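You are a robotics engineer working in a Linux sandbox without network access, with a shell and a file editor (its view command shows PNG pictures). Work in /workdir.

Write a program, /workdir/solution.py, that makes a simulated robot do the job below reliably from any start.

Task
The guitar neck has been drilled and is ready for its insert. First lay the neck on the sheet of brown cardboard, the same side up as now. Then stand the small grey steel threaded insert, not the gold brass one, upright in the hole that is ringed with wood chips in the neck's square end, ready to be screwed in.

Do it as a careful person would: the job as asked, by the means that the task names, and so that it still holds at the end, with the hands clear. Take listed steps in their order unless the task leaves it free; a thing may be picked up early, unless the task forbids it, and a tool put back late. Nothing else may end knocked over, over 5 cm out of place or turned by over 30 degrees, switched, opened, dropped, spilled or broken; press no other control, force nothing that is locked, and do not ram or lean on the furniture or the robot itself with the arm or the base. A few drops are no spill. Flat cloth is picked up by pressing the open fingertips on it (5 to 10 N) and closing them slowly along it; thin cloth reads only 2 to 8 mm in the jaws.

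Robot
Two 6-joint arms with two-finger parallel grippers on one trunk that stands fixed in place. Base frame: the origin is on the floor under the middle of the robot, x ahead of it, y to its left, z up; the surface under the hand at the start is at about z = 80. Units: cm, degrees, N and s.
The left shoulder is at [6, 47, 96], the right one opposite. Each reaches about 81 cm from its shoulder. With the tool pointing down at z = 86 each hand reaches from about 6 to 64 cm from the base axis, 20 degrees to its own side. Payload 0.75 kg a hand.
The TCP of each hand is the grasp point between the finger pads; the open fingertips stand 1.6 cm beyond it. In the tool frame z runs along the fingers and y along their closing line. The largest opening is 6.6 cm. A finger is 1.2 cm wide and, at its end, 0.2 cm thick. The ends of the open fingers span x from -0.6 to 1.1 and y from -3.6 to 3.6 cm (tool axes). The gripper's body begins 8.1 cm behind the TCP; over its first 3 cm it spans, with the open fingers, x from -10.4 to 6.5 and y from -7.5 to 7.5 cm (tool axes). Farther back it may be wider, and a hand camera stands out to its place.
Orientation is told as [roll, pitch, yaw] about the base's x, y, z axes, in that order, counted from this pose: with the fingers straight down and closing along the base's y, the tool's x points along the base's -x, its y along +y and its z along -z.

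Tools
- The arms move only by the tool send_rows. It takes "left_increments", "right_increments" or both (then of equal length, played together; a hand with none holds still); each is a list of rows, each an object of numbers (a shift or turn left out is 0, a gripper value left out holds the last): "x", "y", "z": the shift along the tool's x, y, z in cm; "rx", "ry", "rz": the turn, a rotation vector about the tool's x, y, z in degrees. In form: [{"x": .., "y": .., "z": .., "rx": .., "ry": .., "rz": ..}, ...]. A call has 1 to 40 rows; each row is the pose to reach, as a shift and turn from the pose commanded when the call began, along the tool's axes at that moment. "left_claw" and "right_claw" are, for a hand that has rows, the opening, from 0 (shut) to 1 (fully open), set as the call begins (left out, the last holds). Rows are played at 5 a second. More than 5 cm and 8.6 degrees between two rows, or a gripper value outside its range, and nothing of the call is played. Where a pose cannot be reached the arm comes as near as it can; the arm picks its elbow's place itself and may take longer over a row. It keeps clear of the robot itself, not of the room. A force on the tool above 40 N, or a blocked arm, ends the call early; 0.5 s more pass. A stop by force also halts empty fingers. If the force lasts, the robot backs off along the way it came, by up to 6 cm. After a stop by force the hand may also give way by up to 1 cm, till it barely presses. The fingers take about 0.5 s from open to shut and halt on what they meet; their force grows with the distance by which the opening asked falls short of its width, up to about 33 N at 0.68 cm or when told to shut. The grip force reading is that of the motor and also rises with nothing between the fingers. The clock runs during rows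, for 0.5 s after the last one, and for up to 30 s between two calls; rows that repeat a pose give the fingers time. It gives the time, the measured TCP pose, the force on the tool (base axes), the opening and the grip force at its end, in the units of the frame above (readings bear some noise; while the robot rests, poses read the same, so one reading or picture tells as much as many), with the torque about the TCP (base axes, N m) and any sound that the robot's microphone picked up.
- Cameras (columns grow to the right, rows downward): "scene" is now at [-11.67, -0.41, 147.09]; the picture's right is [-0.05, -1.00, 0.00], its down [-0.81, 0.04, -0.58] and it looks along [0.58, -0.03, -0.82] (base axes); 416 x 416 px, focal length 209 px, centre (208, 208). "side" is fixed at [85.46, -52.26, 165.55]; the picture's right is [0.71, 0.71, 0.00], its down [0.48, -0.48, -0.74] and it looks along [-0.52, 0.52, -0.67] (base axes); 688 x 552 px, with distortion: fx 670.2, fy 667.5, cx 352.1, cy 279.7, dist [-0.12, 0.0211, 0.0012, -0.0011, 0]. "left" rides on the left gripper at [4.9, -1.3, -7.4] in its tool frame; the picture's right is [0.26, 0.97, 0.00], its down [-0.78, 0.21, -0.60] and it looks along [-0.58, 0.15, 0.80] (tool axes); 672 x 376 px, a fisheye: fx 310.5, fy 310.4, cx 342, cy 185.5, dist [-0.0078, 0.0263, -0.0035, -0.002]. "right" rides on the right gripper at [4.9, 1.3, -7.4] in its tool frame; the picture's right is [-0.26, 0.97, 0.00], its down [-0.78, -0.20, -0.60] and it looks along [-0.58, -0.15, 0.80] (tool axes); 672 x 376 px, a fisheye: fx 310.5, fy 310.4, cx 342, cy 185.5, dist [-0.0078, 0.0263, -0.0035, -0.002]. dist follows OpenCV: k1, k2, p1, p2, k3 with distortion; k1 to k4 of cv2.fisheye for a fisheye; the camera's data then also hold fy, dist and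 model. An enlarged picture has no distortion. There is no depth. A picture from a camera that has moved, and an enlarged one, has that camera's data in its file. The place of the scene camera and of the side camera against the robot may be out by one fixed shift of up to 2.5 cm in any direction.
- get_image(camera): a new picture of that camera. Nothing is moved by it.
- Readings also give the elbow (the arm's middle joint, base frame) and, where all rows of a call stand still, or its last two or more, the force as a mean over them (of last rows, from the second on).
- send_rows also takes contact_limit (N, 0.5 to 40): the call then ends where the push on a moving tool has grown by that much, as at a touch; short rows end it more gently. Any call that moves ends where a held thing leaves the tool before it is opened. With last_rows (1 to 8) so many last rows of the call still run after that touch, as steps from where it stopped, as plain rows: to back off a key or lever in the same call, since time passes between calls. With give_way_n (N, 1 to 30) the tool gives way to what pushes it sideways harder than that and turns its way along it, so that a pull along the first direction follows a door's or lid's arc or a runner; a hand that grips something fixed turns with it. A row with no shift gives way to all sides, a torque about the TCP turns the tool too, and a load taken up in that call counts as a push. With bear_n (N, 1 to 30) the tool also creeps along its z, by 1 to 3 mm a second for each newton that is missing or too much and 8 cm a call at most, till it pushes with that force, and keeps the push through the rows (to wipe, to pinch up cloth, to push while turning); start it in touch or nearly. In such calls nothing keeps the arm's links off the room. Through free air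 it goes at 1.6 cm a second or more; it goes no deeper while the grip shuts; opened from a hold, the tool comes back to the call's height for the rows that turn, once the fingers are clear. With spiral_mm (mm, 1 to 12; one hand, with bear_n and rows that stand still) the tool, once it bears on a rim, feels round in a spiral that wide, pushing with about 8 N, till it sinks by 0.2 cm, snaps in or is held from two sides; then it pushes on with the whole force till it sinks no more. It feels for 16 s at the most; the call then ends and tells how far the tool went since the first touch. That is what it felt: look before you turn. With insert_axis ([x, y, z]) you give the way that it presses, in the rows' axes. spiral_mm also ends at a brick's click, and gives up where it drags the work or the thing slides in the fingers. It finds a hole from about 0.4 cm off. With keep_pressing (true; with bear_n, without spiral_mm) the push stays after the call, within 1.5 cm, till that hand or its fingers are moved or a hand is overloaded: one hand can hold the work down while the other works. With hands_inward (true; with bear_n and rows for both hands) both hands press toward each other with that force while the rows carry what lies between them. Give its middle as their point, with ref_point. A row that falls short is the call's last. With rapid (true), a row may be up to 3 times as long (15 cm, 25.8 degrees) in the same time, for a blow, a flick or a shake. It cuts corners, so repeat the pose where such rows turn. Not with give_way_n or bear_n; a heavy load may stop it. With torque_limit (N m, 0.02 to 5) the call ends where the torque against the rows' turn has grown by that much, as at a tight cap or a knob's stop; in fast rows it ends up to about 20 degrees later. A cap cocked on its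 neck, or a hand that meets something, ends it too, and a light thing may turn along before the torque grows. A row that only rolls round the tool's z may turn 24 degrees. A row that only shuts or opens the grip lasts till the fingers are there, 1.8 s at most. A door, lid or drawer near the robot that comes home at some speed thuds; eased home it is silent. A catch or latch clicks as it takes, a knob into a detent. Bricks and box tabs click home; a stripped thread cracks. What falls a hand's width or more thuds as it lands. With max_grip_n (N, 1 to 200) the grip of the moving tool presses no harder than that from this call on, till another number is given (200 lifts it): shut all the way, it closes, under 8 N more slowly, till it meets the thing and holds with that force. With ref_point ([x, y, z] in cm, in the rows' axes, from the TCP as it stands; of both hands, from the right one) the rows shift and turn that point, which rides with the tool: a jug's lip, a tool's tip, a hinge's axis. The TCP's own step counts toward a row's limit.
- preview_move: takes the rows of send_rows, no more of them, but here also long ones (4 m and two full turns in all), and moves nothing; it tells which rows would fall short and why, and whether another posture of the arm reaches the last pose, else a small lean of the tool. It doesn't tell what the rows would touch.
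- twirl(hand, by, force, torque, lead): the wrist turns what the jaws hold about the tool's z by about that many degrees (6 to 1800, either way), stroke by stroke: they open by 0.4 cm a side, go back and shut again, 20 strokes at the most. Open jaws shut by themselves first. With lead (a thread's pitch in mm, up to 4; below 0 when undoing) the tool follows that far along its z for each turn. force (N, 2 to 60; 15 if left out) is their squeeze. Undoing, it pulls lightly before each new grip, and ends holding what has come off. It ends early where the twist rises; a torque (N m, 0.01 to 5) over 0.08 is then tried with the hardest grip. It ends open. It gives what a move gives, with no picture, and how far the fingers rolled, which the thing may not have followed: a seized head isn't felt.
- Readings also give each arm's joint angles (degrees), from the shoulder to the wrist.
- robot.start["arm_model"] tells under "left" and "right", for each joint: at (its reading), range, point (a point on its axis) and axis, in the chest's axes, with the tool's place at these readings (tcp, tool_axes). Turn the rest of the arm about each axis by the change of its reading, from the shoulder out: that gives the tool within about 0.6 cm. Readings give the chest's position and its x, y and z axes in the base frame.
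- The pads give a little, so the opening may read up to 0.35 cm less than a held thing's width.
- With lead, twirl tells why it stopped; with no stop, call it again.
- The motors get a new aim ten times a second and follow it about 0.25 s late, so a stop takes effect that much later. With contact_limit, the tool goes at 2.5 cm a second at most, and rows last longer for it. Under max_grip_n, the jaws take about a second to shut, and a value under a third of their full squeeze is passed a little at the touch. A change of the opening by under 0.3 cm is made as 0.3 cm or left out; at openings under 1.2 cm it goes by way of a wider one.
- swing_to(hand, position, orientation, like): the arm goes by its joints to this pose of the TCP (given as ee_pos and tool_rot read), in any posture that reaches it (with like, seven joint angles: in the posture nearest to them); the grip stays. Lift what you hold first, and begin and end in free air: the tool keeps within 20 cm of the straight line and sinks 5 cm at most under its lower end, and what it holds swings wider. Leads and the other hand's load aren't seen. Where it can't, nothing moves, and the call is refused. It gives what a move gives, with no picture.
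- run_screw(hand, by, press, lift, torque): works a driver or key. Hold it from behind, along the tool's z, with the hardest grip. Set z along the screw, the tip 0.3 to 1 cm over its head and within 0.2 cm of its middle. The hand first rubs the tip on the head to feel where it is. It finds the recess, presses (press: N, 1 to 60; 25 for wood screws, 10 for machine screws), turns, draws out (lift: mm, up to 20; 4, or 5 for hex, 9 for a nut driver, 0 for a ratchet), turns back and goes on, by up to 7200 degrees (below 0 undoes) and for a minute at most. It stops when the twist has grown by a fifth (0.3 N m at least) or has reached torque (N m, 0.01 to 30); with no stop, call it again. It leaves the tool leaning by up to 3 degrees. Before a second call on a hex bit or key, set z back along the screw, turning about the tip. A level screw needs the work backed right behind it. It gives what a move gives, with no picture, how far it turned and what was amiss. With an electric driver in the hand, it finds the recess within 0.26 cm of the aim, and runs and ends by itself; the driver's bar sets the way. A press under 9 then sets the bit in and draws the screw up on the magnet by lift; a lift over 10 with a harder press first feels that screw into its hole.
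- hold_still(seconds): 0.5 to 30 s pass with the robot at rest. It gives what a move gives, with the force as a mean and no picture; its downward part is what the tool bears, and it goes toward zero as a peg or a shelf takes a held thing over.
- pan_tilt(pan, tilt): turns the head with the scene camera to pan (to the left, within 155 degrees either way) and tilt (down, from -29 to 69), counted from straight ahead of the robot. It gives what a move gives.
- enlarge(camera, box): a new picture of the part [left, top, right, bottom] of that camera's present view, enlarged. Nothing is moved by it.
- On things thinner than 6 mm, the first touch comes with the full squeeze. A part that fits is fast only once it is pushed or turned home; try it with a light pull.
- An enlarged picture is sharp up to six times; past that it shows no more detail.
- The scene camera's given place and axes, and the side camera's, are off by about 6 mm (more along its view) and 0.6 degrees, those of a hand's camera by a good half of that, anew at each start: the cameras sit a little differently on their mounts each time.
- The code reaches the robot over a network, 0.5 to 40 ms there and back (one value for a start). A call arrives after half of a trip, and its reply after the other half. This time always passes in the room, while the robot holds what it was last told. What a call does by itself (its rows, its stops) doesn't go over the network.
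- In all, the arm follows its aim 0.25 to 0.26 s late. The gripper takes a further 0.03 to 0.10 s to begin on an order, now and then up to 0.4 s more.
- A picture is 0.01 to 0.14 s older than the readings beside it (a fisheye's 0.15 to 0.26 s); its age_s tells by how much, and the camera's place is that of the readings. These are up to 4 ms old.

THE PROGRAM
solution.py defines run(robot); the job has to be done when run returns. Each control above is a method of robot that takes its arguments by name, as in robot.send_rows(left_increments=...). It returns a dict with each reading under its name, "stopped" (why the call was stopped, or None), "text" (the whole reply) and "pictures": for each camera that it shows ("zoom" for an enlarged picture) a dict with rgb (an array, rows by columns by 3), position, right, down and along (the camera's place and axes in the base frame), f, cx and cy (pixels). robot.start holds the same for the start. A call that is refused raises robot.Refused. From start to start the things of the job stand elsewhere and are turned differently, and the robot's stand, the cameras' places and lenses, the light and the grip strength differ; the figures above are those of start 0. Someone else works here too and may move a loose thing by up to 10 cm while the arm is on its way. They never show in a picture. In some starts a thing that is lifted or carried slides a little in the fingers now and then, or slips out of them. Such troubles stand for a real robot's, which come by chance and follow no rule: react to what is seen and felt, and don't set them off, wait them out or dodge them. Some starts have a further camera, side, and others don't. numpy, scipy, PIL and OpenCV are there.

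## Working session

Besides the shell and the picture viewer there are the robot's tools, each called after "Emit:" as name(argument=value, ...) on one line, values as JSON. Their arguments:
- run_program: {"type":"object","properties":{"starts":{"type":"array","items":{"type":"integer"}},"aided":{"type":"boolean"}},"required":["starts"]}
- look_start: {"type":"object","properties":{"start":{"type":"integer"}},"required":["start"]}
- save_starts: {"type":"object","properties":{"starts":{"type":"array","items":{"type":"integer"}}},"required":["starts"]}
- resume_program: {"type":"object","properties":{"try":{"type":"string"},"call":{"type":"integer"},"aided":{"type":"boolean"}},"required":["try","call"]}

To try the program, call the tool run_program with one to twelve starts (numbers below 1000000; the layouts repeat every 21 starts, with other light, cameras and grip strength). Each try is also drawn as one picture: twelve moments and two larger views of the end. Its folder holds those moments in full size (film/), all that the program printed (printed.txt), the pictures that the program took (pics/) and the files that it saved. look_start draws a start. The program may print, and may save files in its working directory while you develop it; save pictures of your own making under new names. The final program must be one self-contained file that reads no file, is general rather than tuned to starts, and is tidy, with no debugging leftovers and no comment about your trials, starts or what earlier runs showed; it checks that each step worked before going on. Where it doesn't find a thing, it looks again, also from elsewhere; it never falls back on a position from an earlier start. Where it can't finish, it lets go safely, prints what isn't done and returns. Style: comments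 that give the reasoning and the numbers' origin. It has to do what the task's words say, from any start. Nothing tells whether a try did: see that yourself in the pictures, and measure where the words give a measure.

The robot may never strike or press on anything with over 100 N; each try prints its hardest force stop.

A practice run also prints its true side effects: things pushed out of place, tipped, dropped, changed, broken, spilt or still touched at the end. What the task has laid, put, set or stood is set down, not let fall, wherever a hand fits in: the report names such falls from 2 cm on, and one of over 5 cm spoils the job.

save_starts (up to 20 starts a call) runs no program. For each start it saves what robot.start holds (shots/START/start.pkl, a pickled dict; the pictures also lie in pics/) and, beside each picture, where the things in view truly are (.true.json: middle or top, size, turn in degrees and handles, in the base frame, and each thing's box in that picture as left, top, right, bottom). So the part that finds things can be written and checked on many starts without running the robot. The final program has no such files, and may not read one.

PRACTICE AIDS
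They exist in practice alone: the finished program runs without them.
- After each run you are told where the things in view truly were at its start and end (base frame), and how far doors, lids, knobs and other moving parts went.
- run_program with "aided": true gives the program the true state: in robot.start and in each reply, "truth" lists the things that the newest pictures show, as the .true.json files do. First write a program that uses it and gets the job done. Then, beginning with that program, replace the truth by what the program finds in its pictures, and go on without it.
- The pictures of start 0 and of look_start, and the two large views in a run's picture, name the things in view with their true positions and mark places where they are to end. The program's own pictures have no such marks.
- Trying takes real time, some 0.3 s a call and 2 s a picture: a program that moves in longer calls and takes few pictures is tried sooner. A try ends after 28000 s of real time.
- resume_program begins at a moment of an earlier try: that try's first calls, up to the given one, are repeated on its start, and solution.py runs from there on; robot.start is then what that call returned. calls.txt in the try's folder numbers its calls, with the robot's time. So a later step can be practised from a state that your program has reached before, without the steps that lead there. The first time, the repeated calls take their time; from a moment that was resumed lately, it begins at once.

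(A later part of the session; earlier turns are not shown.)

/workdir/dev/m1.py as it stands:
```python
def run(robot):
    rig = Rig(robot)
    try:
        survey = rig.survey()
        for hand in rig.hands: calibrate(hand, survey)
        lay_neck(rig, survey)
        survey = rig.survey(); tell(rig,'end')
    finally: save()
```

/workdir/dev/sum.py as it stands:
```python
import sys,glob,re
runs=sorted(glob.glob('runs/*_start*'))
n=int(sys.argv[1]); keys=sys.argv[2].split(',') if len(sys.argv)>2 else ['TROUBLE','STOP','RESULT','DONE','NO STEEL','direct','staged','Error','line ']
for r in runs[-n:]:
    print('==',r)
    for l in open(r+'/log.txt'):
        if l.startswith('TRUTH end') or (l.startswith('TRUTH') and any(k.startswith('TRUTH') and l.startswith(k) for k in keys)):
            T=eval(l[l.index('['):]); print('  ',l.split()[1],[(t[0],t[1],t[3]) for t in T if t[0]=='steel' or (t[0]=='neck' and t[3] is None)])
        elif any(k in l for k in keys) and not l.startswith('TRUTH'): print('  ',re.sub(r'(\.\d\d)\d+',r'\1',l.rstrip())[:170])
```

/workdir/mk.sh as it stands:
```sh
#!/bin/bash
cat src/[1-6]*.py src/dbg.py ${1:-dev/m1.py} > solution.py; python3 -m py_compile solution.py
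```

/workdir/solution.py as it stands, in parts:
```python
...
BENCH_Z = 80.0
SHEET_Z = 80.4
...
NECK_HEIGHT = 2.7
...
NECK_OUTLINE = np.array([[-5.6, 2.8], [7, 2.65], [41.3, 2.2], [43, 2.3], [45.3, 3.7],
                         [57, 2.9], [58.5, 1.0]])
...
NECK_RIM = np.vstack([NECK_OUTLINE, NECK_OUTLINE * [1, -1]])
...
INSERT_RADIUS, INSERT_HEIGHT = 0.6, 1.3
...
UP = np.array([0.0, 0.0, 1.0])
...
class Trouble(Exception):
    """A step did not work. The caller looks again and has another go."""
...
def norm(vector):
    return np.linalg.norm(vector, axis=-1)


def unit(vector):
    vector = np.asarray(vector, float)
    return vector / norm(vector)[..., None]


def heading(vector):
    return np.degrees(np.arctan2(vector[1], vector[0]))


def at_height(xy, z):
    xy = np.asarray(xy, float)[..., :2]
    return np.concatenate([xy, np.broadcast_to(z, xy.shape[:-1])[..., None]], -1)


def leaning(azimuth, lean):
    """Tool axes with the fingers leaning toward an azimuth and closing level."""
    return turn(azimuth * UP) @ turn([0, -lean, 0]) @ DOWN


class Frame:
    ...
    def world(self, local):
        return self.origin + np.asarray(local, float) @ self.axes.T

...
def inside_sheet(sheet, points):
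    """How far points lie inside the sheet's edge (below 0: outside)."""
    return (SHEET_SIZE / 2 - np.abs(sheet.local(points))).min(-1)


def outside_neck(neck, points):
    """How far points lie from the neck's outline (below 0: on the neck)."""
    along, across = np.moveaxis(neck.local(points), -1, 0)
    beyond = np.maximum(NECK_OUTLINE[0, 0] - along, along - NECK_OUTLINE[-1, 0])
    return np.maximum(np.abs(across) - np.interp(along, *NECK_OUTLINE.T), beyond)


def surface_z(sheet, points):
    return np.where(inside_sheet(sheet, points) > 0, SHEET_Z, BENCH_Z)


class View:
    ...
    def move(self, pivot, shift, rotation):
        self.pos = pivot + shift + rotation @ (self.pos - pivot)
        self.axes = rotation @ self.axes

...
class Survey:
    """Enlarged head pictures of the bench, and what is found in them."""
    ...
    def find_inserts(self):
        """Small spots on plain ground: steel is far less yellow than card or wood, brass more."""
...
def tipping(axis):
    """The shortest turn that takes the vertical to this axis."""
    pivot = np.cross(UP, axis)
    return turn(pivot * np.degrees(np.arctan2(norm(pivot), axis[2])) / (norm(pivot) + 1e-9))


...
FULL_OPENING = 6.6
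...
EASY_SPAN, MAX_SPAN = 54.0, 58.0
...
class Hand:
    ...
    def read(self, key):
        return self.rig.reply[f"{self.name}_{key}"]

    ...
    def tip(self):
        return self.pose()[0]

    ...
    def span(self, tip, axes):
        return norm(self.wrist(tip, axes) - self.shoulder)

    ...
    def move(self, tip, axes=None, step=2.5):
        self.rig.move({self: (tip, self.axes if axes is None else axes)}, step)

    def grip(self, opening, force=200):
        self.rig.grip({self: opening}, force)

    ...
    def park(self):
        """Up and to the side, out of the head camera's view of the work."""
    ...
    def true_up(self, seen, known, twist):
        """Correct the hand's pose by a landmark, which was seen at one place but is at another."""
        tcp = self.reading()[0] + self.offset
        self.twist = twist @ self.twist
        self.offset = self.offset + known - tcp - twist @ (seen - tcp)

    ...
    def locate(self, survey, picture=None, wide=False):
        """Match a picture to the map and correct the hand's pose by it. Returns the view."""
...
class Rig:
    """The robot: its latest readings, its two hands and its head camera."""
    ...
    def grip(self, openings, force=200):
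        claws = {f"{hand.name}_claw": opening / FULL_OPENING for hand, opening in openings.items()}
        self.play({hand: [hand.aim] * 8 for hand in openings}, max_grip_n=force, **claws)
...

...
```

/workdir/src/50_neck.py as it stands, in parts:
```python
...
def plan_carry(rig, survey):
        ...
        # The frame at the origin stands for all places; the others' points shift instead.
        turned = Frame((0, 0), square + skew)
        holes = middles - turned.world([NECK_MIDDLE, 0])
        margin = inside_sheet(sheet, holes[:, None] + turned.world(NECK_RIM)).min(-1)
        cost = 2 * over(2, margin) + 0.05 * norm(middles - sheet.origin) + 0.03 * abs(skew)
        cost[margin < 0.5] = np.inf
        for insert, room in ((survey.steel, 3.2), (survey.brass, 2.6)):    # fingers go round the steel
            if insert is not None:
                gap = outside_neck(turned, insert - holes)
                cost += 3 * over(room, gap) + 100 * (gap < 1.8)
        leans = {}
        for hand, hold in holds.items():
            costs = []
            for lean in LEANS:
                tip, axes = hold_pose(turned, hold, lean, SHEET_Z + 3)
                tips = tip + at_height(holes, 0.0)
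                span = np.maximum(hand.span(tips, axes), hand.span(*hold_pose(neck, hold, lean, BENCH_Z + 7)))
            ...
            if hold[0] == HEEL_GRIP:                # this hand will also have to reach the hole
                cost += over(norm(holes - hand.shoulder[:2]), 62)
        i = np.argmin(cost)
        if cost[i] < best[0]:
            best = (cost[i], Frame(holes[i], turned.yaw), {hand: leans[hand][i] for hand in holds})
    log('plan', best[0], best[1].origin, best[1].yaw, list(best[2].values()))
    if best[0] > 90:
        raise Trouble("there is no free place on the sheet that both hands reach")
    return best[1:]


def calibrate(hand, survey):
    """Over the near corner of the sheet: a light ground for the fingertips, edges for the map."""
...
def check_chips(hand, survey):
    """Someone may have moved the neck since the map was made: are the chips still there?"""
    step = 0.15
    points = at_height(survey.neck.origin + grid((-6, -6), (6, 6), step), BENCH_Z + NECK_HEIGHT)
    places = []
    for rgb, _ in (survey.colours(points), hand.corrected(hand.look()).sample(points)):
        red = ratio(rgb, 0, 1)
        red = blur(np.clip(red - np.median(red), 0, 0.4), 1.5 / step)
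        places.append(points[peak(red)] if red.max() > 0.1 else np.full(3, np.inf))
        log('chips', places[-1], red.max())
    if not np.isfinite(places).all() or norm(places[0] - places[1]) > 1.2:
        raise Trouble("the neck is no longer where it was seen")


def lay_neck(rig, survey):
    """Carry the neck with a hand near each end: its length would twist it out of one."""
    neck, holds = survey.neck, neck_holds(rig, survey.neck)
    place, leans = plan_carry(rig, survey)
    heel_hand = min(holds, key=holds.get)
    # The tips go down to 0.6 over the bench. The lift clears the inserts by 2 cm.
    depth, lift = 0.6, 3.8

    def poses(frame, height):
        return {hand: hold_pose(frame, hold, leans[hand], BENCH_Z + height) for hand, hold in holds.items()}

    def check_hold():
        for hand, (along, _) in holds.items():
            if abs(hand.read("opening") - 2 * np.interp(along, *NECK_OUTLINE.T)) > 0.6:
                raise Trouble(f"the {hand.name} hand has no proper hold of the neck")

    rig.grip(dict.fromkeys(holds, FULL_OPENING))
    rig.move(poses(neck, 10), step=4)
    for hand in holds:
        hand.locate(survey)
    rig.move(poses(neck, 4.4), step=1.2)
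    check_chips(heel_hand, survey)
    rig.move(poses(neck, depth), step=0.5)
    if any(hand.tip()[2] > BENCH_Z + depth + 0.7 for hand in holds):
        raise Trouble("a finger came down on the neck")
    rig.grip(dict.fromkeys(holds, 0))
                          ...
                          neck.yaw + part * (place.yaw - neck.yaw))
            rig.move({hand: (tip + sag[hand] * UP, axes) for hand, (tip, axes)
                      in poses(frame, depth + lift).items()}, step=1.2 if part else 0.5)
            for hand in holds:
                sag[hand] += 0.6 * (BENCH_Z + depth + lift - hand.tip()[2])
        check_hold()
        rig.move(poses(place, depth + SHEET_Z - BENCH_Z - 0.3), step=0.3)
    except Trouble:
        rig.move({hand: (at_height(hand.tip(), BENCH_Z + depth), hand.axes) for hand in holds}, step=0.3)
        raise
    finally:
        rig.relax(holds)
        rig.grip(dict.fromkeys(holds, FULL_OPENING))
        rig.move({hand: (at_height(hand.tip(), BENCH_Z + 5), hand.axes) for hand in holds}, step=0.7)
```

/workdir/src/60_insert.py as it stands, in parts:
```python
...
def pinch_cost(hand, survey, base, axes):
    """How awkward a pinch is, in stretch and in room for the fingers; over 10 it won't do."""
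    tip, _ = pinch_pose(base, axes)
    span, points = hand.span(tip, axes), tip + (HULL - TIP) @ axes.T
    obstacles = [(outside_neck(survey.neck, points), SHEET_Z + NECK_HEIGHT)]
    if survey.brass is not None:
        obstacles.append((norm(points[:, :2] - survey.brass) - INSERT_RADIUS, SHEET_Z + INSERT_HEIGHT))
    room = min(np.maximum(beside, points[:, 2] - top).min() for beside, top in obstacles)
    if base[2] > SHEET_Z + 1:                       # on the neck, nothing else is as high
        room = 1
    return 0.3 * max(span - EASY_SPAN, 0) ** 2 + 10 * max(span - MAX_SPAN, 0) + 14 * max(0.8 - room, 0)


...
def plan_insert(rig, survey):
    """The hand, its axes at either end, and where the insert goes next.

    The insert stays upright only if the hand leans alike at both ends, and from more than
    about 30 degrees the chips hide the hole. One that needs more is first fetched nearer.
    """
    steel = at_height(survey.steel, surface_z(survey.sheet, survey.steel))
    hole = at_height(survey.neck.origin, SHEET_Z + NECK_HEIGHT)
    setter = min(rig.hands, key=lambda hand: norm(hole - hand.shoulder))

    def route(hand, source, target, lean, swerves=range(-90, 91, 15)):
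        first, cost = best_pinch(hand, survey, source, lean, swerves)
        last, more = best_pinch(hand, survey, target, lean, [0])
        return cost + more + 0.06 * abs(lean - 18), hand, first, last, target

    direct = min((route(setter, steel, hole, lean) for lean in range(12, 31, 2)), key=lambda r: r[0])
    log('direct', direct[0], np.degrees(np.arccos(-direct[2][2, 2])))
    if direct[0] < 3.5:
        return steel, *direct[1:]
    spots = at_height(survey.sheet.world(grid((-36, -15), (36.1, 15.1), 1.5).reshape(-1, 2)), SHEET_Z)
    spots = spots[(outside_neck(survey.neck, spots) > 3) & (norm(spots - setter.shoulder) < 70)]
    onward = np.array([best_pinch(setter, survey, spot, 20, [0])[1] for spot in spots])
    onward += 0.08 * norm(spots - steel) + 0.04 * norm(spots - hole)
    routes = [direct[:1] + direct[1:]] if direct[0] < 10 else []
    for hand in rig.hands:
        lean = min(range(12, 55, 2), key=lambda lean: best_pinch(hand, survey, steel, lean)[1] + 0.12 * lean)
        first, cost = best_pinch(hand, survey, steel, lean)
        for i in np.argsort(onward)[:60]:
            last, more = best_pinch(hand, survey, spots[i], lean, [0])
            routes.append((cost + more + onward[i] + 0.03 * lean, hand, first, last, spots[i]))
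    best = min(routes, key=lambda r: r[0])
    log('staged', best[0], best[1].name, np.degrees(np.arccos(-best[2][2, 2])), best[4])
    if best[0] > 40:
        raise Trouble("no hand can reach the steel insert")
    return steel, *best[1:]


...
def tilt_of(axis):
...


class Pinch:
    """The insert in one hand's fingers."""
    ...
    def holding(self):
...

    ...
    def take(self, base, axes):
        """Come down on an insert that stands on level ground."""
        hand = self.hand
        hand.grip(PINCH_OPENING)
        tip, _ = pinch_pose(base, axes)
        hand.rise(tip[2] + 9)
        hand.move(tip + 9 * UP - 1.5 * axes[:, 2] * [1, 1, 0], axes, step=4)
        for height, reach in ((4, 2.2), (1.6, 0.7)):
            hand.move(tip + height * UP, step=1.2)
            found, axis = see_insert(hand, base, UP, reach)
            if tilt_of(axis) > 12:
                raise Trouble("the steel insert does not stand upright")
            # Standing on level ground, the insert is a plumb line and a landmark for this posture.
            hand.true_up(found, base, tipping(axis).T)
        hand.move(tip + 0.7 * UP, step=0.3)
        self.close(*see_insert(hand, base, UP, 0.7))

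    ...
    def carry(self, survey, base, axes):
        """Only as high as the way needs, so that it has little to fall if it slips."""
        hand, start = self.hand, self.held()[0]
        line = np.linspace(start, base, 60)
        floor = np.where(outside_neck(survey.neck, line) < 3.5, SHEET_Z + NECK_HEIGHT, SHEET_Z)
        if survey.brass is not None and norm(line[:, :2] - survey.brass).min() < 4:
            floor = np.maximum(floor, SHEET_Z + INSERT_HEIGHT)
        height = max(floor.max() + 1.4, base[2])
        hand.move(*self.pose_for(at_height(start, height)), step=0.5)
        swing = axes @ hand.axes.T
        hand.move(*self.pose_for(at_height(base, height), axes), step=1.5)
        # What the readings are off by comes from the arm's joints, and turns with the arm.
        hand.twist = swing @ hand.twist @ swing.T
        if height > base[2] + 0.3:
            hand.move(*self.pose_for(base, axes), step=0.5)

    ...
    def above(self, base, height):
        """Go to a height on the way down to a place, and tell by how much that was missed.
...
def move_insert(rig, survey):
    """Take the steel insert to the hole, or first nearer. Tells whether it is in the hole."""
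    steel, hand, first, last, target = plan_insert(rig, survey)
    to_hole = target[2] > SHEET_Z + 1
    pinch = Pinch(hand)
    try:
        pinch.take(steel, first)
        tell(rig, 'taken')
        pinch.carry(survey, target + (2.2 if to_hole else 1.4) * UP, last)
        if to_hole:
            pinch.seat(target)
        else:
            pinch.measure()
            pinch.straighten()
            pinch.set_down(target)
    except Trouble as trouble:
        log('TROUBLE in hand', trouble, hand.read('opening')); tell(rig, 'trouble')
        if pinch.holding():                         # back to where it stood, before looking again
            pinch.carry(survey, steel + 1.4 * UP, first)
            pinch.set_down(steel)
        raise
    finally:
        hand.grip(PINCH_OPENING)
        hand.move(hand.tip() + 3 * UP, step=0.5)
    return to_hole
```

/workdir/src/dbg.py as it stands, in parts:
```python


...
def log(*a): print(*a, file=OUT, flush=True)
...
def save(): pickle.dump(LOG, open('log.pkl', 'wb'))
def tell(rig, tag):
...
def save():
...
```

```bash
cd /workdir && python3 - <<'EOF'
p='src/50_neck.py'; s=open(p).read()
s=s.replace("gap = outside_neck(turned, insert - holes)","gap = outside_neck(turned, insert[:2] - holes)")
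s=s.replace("if red.max() > 0.1 else","if red.max() > 0.06 else")
a=s.index("    def check_hold():"); b=s.index("    rig.grip(dict.fromkeys(holds, FULL_OPENING))\n    rig.move(poses(neck, 10)")
s=s[:a]+'''    def holding():
        return [hand for hand, (along, _) in holds.items()
                if abs(hand.read("opening") - 2 * np.interp(along, *NECK_OUTLINE.T)) < 0.6]

    def check_hold():
        if len(holding()) < 2:
            raise Trouble("a hand has no proper hold of the neck")

'''+s[b:]
s=s.replace('''        rig.move({hand: (at_height(hand.tip(), BENCH_Z + depth), hand.axes) for hand in holds}, step=0.3)
        raise
''','''        # A hand that has lost the neck is now above it: only one that still holds it goes down.
        for_lowering = {hand: (at_height(hand.tip(), surface_z(survey.sheet, hand.tip()) + depth), hand.axes)
                        for hand in holding()}
        if for_lowering:
            rig.move(for_lowering, step=0.3)
        raise
''')
s=s.replace('''    # The tips go down to 0.6 over the bench. The lift clears the inserts by 2 cm.
    depth, lift = 0.6, 3.8
''','''    # The tips go down to 0.6 over the bench. The lift clears the inserts by 1.5 cm and no
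    # more: a neck that slips out should have little to fall.
    depth, lift = 0.6, SHEET_Z - BENCH_Z + INSERT_HEIGHT + 1.5
''')
open(p,'w').write(s)

p='src/60_insert.py'; s=open(p).read()
s=s.replace("norm(points[:, :2] - survey.brass)","norm(points[:, :2] - survey.brass[:2])")
s=s.replace("norm(line[:, :2] - survey.brass)","norm(line[:, :2] - survey.brass[:2])")
s=s.replace('''    steel = at_height(survey.steel, surface_z(survey.sheet, survey.steel))
    hole = at_height(survey.neck.origin, SHEET_Z + NECK_HEIGHT)
''','''    steel, hole = survey.steel, at_height(survey.neck.origin, SHEET_Z + NECK_HEIGHT)
''')
s=s.replace("return steel, *direct[1:]","return direct[1:]").replace("return steel, *best[1:]","return best[1:]")
s=s.replace('''    steel, hand, first, last, target = plan_insert(rig, survey)
    to_hole = target[2] > SHEET_Z + 1
    pinch = Pinch(hand)
''','''    hand, first, last, target = plan_insert(rig, survey)
    steel, to_hole = survey.steel, target[2] > SHEET_Z + 1
    pinch, general = Pinch(hand), (hand.twist, hand.offset)
''')
s=s.replace('''        hand.move(hand.tip() + 3 * UP, step=0.5)
    return to_hole''','''        hand.move(hand.tip() + 3 * UP, step=0.5)
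        hand.twist, hand.offset = general           # the insert was a landmark only for this trip
    return to_hole''')
s=s.replace('''            hand.true_up(found, base, tipping(axis).T)
''','''            askew = base[2] > SHEET_Z + 1 and tilt_of(axis) > 4         # it may perch on the hole's rim
            hand.true_up(found, base, np.eye(3) if askew else tipping(axis).T)
''')
s+='''

def search_by_hand(rig, survey):
    """Where the head doesn't see the steel insert, look down both sides of the neck from above."""
    for hand, swerve in itertools.product(rig.hands, (45, -30)):
        spots = survey.neck.world([[along, 0] for along in range(0, 53)])
        spot = spots[np.argmin(np.abs(spots[:, 1] - survey.sheet.origin[1] - 20 * hand.side))]
        toward = heading(spot - hand.shoulder[:2])
        poses = [(at_height(spot, SHEET_Z + 12) - back * at_height(unit(spot - hand.shoulder[:2]), 0.0),
                  leaning(toward - swerve * hand.side, 15)) for back in range(0, 30, 2)]
        hand.move(*next(pose for pose in poses if hand.span(*pose) < EASY_SPAN), step=4)
        close = Survey([hand.locate(survey)])
        close.sheet, close.neck = survey.sheet, survey.neck
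        close.find_inserts()
        hand.park()
        if close.steel is not None:
            return close.steel
    raise Trouble("the steel insert is not to be seen")
'''
open(p,'w').write(s)
open('src/70_main.py','w').write('''

# ---------------------------------------------------------------- the job

HEAD_POSES = [(0, 50), (8, 47), (-8, 53)]
ROUNDS = 14                             # an untroubled job takes three or four


def run(robot):
    """Look, do the first step that isn't done yet, and look again."""
    rig, troubles = Rig(robot), 0
    laid = seated = False
    for round_ in range(ROUNDS):
        try:
            survey = rig.survey(*HEAD_POSES[troubles % len(HEAD_POSES)])
            tell(rig, 'survey')
            laid = inside_sheet(survey.sheet, survey.neck.world(NECK_RIM)).min() > 0
            # The hand has seen the insert seated; the head only has to find it nowhere else.
            if seated and survey.steel is not None:
                seated = norm(survey.steel[:2] - survey.neck.origin) < 1.2
            if laid and seated or round_ == ROUNDS - 1:
                break
            for hand in rig.hands:
                if hand.seat is None:
                    calibrate(hand, survey)
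            if not laid:
                lay_neck(rig, survey)
                continue
            if survey.steel is None:
                survey.steel = search_by_hand(rig, survey)
            seated = move_insert(rig, survey)
        except Trouble as trouble:
            print(f"Looking again: {trouble}.")
            log('TROUBLE', trouble); tell(rig, 'trouble')
            troubles += 1
    log('DONE' if laid and seated else 'FAILED')
    if not laid:
        print("Not done: the neck does not lie on the cardboard.")
    if not seated:
        print("Not done: the steel insert does not stand in the hole.")
''')
open('dev/m3.py','w').write('''
real_run = run
def run(robot):
    try: real_run(robot)
    except Exception:
        import traceback; log('Error', traceback.format_exc()[-700:].replace('\\n', ' | '))
    finally: save()
''')
open('mk.sh','w').write('''#!/bin/bash
cat src/[1-7]*.py src/dbg.py ${1:-dev/m3.py} > solution.py; python3 -m py_compile solution.py
''')
p='dev/sum.py'; s=open(p).read()
s=s.replace("'NO STEEL','direct'","'FAILED','direct'")
s=s.replace("    for l in open(r+'/log.txt'):","    L=open(r+'/log.txt').readlines(); last=[l for l in L if l.startswith('TRUTH survey')][-1:]\n    for l in L+[l.replace('survey','end',1) for l in last]:")
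open(p,'w').write(s)
EOF
./mk.sh
```

```text
(no output)
```

Emit:
run_program(starts=[2], aided=true)

```text
start 2: the program ran to its end; ended at 294 s after 213 calls; force stops 0; side effects: none; picture: runs/029_start2/film.png
truly, at the start (base frame, cm): guitar neck middle [23.9, 39.6, 81.3], turned 89.0 degrees; cardboard sheet middle [55.6, 5.2, 80.2], turned 92.0 degrees; steel threaded insert middle [46.9, -4.1, 81.0], turned 92.0 degrees; neck heel hole top [23.7, 13.3, 80.9], turned 89.0 degrees; brass threaded insert middle [46.6, 5.9, 81.0], turned 92.0 degrees; black neck bolt middle [35.0, 65.0, 83.6], turned -90.0 degrees; mahogany trial block middle [35.0, 65.0, 81.4], turned -90.0 degrees; long hex key middle [48.3, 70.0, 81.0], turned -90.0 degrees
truly, at the end (base frame, cm): guitar neck middle [54.0, 9.7, 81.7], turned 84.0 degrees; cardboard sheet middle [55.7, 5.3, 80.2], turned 92.0 degrees; steel threaded insert middle [51.4, -16.5, 83.7], turned 76.0 degrees; neck heel hole top [51.4, -16.5, 81.3], turned 84.0 degrees; black neck bolt middle [35.0, 65.0, 83.6], turned -90.0 degrees; mahogany trial block middle [35.0, 65.0, 81.4], turned -90.0 degrees; plywood board middle [62.6, -55.1, 97.8], turned -90.0 degrees; drill press switch middle [56.6, -54.3, 133.2], turned to -25.0 degrees (shut -25.0, open 25.0); grip mat middle [63.5, -56.5, 97.2], its own corners [[50.2, -36.0, 97.2], [50.2, -76.1, 97.2], [71.0, -77.4, 97.2], [80.0, -36.0, 97.2]], 100% lying open; drill chuck middle [65.0, -55.0, 118.1], turned to 0.0 degrees (shut 0.0, open 360.0); long hex key middle [48.3, 70.0, 81.0], turned -90.0 degrees; drill press table middle [64.5, -55.6, 95.4], slid to 0.0 (shut 0.0, open 4.0); quill lock lever middle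 [63.9, -47.5, 128.0], turned to 70.0 degrees (shut 0.0, open 70.0); drill quill middle [65.0, -55.0, 128.9], slid to 0.0 (shut 0.0, open 6.0); vise jaw middle [20.8, 83.0, 85.8], slid to 8.0 (shut 0.0, open 9.0)
truly, parts that move: vise jaw slides from 0 (shut) to 90 (open) mm: 80 at the start, 80 to 80 on the way, 80 at the end; drill press switch turns from -25 (shut) to 25 (open) degrees: -25 at the start, -25 to -25 on the way, -25 at the end; drill chuck turns from 0 (shut) to 360 (open) degrees: 0 at the start, 0 to 0 on the way, 0 at the end; drill press table slides from 0 (shut) to 40 (open) mm: 0 at the start, 0 to 0 on the way, 0 at the end; quill lock lever turns from 0 (shut) to 70 (open) degrees: 70 at the start, 70 to 70 on the way, 70 at the end; drill quill slides from 0 (shut) to 60 (open) mm: 0 at the start, 0 to 0 on the way, 0 at the end; vise handle turns from 0 (shut) to 8100 (open) degrees: 7200 at the start, 7200 to 7200 on the way, 7200 at the end; left bench drawer slides from 0 (shut) to 340 (open) mm: 0 at the start, 0 to 0 on the way, 0 at the end
Looking again: a move was cut short: stopped in row 7 (left hand): the held thing left the tool; the commanded pose is now the measured one.
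Looking again: a move was cut short: stopped in row 6 (left hand): the held thing left the tool; the commanded pose is now the measured one.
Looking again: a move was cut short: stopped in row 8 (left hand): the held thing left the tool; the commanded pose is now the measured one.
```

```bash
cd /workdir && python3 dev/sum.py 1 TROUBLE,STOP,RESULT,DONE,FAILED,direct,staged,Error,'down 0.05',hole,held,'TRUTH trouble' | cut -c1-200
```

```text
== runs/029_start2
   STOP stopped in row 7 (left hand): the held thing left the tool; the commanded pose is now the measured one [('right', array([20.85, 10.44, 82.8 ]), 5.51), ('left', array
   TROUBLE a move was cut short: stopped in row 7 (left hand): the held thing left the tool; the commanded pose is now the measured one
   trouble [('steel', [46.9, -4.1, 81.0], 0), ('neck', [23.7, 13.3, 80.9], None)]
   STOP stopped in row 6 (left hand): the held thing left the tool; the commanded pose is now the measured one [('right', array([24.4 ,  6.06, 83.4 ]), 5.51), ('left', array
   TROUBLE a move was cut short: stopped in row 6 (left hand): the held thing left the tool; the commanded pose is now the measured one
   trouble [('steel', [46.9, -4.1, 81.0], 0), ('neck', [27.2, 8.7, 80.9], None)]
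   STOP stopped in row 8 (left hand): the held thing left the tool; the commanded pose is now the measured one [('right', array([33.11, -3.32, 83.6 ]), 5.51), ('left', array
   TROUBLE a move was cut short: stopped in row 8 (left hand): the held thing left the tool; the commanded pose is now the measured one
   trouble [('steel', [47.0, -4.0, 81.0], 0), ('neck', [35.7, -0.7, 81.1], None)]
   direct 0.44 17.99
   held [ 0.16 -0.07  0.32] 0.42
   held [ 0.09 -0.07  0.41] 0.23
   hole [ 48.43 -16.39  83.14] [0.38 0.04 0.04] 0.61
   held [ 0.16 -0.06  0.31] 0.45
   hole [ 48.34 -16.4   83.21] [-0.09 -0.    0.07] 0.62
   held [ 0.14 -0.06  0.28] 0.52
   hole [ 48.32 -16.39  83.25] [-0.02  0.    0.03] 0.59
   down 0.05 [0.09 0.02 0.  ]
   held [ 0.18 -0.07  0.28] 0.41
   hole [ 48.36 -16.45  83.22] [ 0.03 -0.05 -0.  ] 0.62
   held [ 0.18 -0.06  0.3 ] 0.51
   hole [ 48.34 -16.47  83.18] [-0.02 -0.02 -0.04] 0.6
   down 0.05 [-0.07  0.04 -0.01]
   RESULT [ 0.03  0.1  -0.07] 0.81
   DONE
   end [('steel', [51.4, -16.5, 83.7], 0), ('neck', [51.4, -16.5, 81.3], None)]
```

```bash
cd /workdir && grep -v 'TRUTH\|locate\|chips' runs/029_start2/log.txt | awk '/^grip.*5\.5/{p=1} p{print} /TROUBLE/{p=0} /^direct/{exit}' | sed 's/miss \(\[[^]]*\]\) \[[^]]*\]/miss \1/' | cut -c1-230 | head -60; grep -h '^grip.*5\.[45]' runs/028*/log.txt | sed 's/array//g' | cut -c1-130
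```

```text
grip [('right', 5.51, 24.8, array([20.93, 10.45, 80.46])), ('left', 4.35, 24.9, array([21.7 , 52.21, 80.53]))]
STOP stopped in row 7 (left hand): the held thing left the tool; the commanded pose is now the measured one [('right', array([20.85, 10.44, 82.8 ]), 5.51), ('left', array([21.79, 52.11, 83.55]), 0.0)]
   right at [20.79 10.43 80.43] miss [-0.06 -0.01 -0.17] F [3.9, 9.7, 13.2] 5.51
   right at [20.8  10.42 80.43] miss [ 0.01 -0.01  0.  ] F [-3.6, -7.1, -1.4] 5.51
   left at [21.79 52.11 83.55] miss [0. 0. 0.] F [-0.4, -1.7, 0.2] 0.0
grip [('right', 6.59, 0.1, array([20.81, 10.43, 80.44])), ('left', 6.56, 0.1, array([21.79, 52.13, 83.56]))]
   right at [20.8  10.36 84.66] miss [-0.01 -0.07 -0.34] F [-0.7, 1.2, -8.7] 6.59
   left at [21.8  52.13 84.91] miss [ 0.01  0.01 -0.09] F [-0.6, 1.4, -11.7] 6.56
TROUBLE a move was cut short: stopped in row 7 (left hand): the held thing left the tool; the commanded pose is now the measured one
grip [('right', 5.51, 25.0, array([20.65, 10.56, 80.59])), ('left', 4.32, 24.7, array([21.49, 52.07, 80.5 ]))]
   right at [20.78 10.48 83.67] miss [ 0.05  0.   -0.33] F [2.5, 9.7, -9.4] 5.51
   left at [21.56 52.13 84.03] miss [0.14 0.16 0.03] F [-0.8, 1.9, -16.1] 4.32
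STOP stopped in row 6 (left hand): the held thing left the tool; the commanded pose is now the measured one [('right', array([24.4 ,  6.06, 83.4 ]), 5.51), ('left', array([26.03, 47.68, 83.92]), 0.0)]
   right at [24.19  5.94 80.62] miss [-0.21 -0.12  0.02] F [-4.8, -6.7, 12.6] 5.51
   right at [24.19  5.94 80.63] miss [0.   0.   0.01] F [-1.4, -1.3, 0.7] 5.51
   left at [25.97 47.68 83.9 ] miss [-0.02 -0.01  0.  ] F [-1.2, -0.6, -2.9] 0.0
grip [('right', 6.59, 0.0, array([24.27,  5.87, 80.63])), ('left', 6.59, 0.1, array([25.95, 47.68, 83.94]))]
   right at [24.29  5.76 84.61] miss [ 0.02 -0.1  -0.39] F [1.2, 0.0, -9.4] 6.59
   left at [25.82 47.75 85.07] miss [-0.14  0.06  0.07] F [0.9, -2.1, -10.9] 6.59
TROUBLE a move was cut short: stopped in row 6 (left hand): the held thing left the tool; the commanded pose is now the measured one
grip [('right', 5.51, 25.0, array([24.55,  6.16, 80.42])), ('left', 4.35, 24.9, array([25.57, 47.68, 80.54]))]
   right at [24.59  6.04 83.72] miss [ 0.09 -0.12 -0.28] F [0.2, 1.2, -10.8] 5.51
   left at [25.57 47.69 83.94] miss [ 0.07  0.04 -0.06] F [-0.3, 1.6, -15.7] 4.35
   right at [28.05  2.28 83.44] miss [ 0.01 -0.13 -0.61] F [11.7, 21.9, -6.6] 5.51
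   left at [29.72 43.92 83.68] miss [ 0.13  0.04 -0.24] F [-11.9, 2.5, -0.2] 4.35
STOP stopped in row 8 (left hand): the held thing left the tool; the commanded pose is now the measured one [('right', array([33.11, -3.32, 83.6 ]), 5.51), ('left', array([35.84, 38.12, 83.91]), 0.0)]
   right at [32.94 -3.33 80.69] miss [-0.17 -0.01  0.09] F [1.5, 2.8, 12.7] 5.51
   right at [32.95 -3.32 80.7 ] miss [0.01 0.01 0.01] F [4.1, 5.9, 1.9] 5.51
   left at [35.82 38.13 83.9 ] miss [ 0.    0.   -0.01] F [1.6, -1.3, 0.9] 0.0
grip [('right', 6.59, 0.0, array([32.9 , -3.31, 80.69])), ('left', 6.59, 0.1, array([35.81, 38.13, 83.9 ]))]
   right at [32.7  -3.37 84.69] miss [-0.2  -0.06 -0.31] F [0.6, 0.7, -9.1] 6.59
   left at [35.75 38.17 84.89] miss [-0.06  0.04 -0.11] F [-1.9, 0.6, -10.4] 6.59
TROUBLE a move was cut short: stopped in row 8 (left hand): the held thing left the tool; the commanded pose is now the measured one
grip [('right', 5.59, 24.8, array([32.54, -3.14, 80.45])), ('left', 4.35, 25.3, array([34.74, 38.25, 80.53]))]
   right at [32.53 -3.3  83.7 ] miss [-0.09 -0.06 -0.3 ] F [0.0, 0.9, -10.9] 5.59
   left at [34.48 38.2  83.84] miss [-0.08 -0.02 -0.16] F [-0.7, 0.1, -13.8] 4.35
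   right at [34.86 -5.64 83.59] miss [-0.08 -0.03 -0.47] F [14.0, 17.7, -6.6] 5.59
   left at [37.15 35.83 83.71] miss [-0.15  0.01 -0.27] F [-13.6, 3.4, -2.6] 4.32
   right at [38.63 -9.66 83.84] miss [-0.17 -0.1  -0.34] F [8.9, 11.0, -7.9] 5.54
   left at [41.69 31.84 83.66] miss [-0.15  0.01 -0.38] F [-15.4, 3.8, -2.6] 4.32
   right at [ 43.35 -14.19  84.06] miss [-0.09  0.12 -0.1 ] F [-16.7, -10.9, -0.8] 5.54
   left at [47.21 27.25 83.86] miss [-0.1   0.24 -0.26] F [-17.0, 7.4, -2.5] 4.32
   right at [ 48.04 -18.94  83.8 ] miss [-0.04  0.1  -0.2 ] F [-8.9, -3.2, 1.0] 5.54
   left at [52.65 22.42 83.69] miss [-0.13  0.24 -0.4 ] F [-23.2, 10.9, -2.6] 4.32
   right at [ 48.1  -19.05  81.01] miss [ 0.02 -0.01  0.31] F [5.4, 3.6, 13.8] 5.54
   left at [52.76 22.31 80.94] miss [-0.02  0.13  0.24] F [3.4, -1.1, 9.8] 4.32
   right at [ 48.11 -19.05  81.02] miss [0.01 0.   0.01] F [-2.4, -0.8, 0.2] 5.51
   left at [52.77 22.3  80.94] miss [ 0.01 -0.01  0.  ] F [4.4, -0.8, 0.3] 4.32
grip [('right', 6.59, 0.0, array([ 48.12, -19.05,  81.04])), ('left', 6.59, 0.0, array([52.79, 22.29, 80.97]))]
   right at [ 48.26 -19.01  85.05] miss [0.15 0.04 0.05] F [1.2, 0.3, -8.6] 6.59
   left at [52.86 22.22 85.04] miss [ 0.07 -0.07  0.04] F [-1.7, 0.2, -9.0] 6.59
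   left at [52.91 22.14 94.35] miss [ 0.06 -0.07  0.35] F [-4.9, 1.7, -9.8] 6.59
   right at [ 48.32 -18.94  94.17] miss [ 0.   -0.01  0.17] F [1.0, -0.5, -8.9] 6.59
survey neck [ 48.05 -16.43] 83.87807682636786 sheet [52.54  5.44] 91.5 steel [43.83 -3.88 80.4 ] [43.56  6.08 80.4 ] 1.001112960040083
direct 0.44999999999999996 17.999999999999947
grip [('left', 5.5, 33.1, ([27.55, 19.03, 80.58])), ('right', 4.35, 32.5, ([ 25.95, -22.48,  80.57]))]
grip [('left', 5.53, 19.7, ([37.49, 16.97, 80.55])), ('right', 4.34, 20.0, ([ 36.33, -24.57,  80.47]))]
grip [('left', 5.52, 32.7, ([32.26,  5.69, 80.59])), ('right', 4.35, 33.0, ([ 32.09, -35.69,  80.58]))]
grip [('left', 5.52, 25.7, ([33.95,  3.49, 80.5 ])), ('right', 4.34, 25.6, ([ 31.99, -38.  ,  80.6 ]))]
grip [('left', 5.51, 25.2, ([28.08, 21.92, 80.59])), ('right', 4.32, 24.6, ([ 23.6 , -19.27,  80.56]))]
grip [('left', 3.0, 0.0, ([60.37, 15.52, 82.58]))]
grip [('right', 5.51, 24.9, ([20.88, 10.41, 80.51])), ('left', 4.32, 25.5, ([21.64, 52.2 , 80.54]))]
grip [('right', 5.51, 24.7, ([20.94, 10.71, 80.47])), ('left', 4.32, 24.9, ([21.72, 52.38, 80.62]))]
grip [('right', 5.51, 25.5, ([20.88, 10.79, 80.42])), ('left', 4.35, 24.9, ([21.61, 52.24, 80.57]))]
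grip [('right', 5.51, 32.1, ([30.72,  3.7 , 80.73])), ('left', 4.32, 32.3, ([31.51, 45.25, 80.59]))]
grip [('left', 5.5, 32.9, ([30.89, 17.38, 80.52])), ('right', 4.33, 32.7, ([ 30.31, -24.1 ,  80.58]))]
grip [('left', 5.51, 32.8, ([29.77, 23.08, 80.66])), ('right', 4.32, 33.4, ([ 28.08, -18.24,  80.59]))]
grip [('left', 5.51, 33.0, ([31.19, 12.53, 80.51])), ('right', 4.35, 33.3, ([ 25.6 , -28.56,  80.44]))]
```

```bash
cd /workdir && python3 - <<'EOF'
p='src/70_main.py'; s=open(p).read()
s=s.replace("""    laid = seated = False
""","""    laid = seated = False
    steel = brass = None
""")
s=s.replace("""            if not laid:
                lay_neck(rig, survey)
""","""            # A neck that has slipped may hide the inserts; it must still be laid clear of them.
            steel = steel if survey.steel is None else survey.steel
            survey.brass = brass = brass if survey.brass is None else survey.brass
            if not laid:
                survey.steel = steel
                lay_neck(rig, survey)
""")
open(p,'w').write(s)
EOF
./mk.sh
```

```text
(no output)
```

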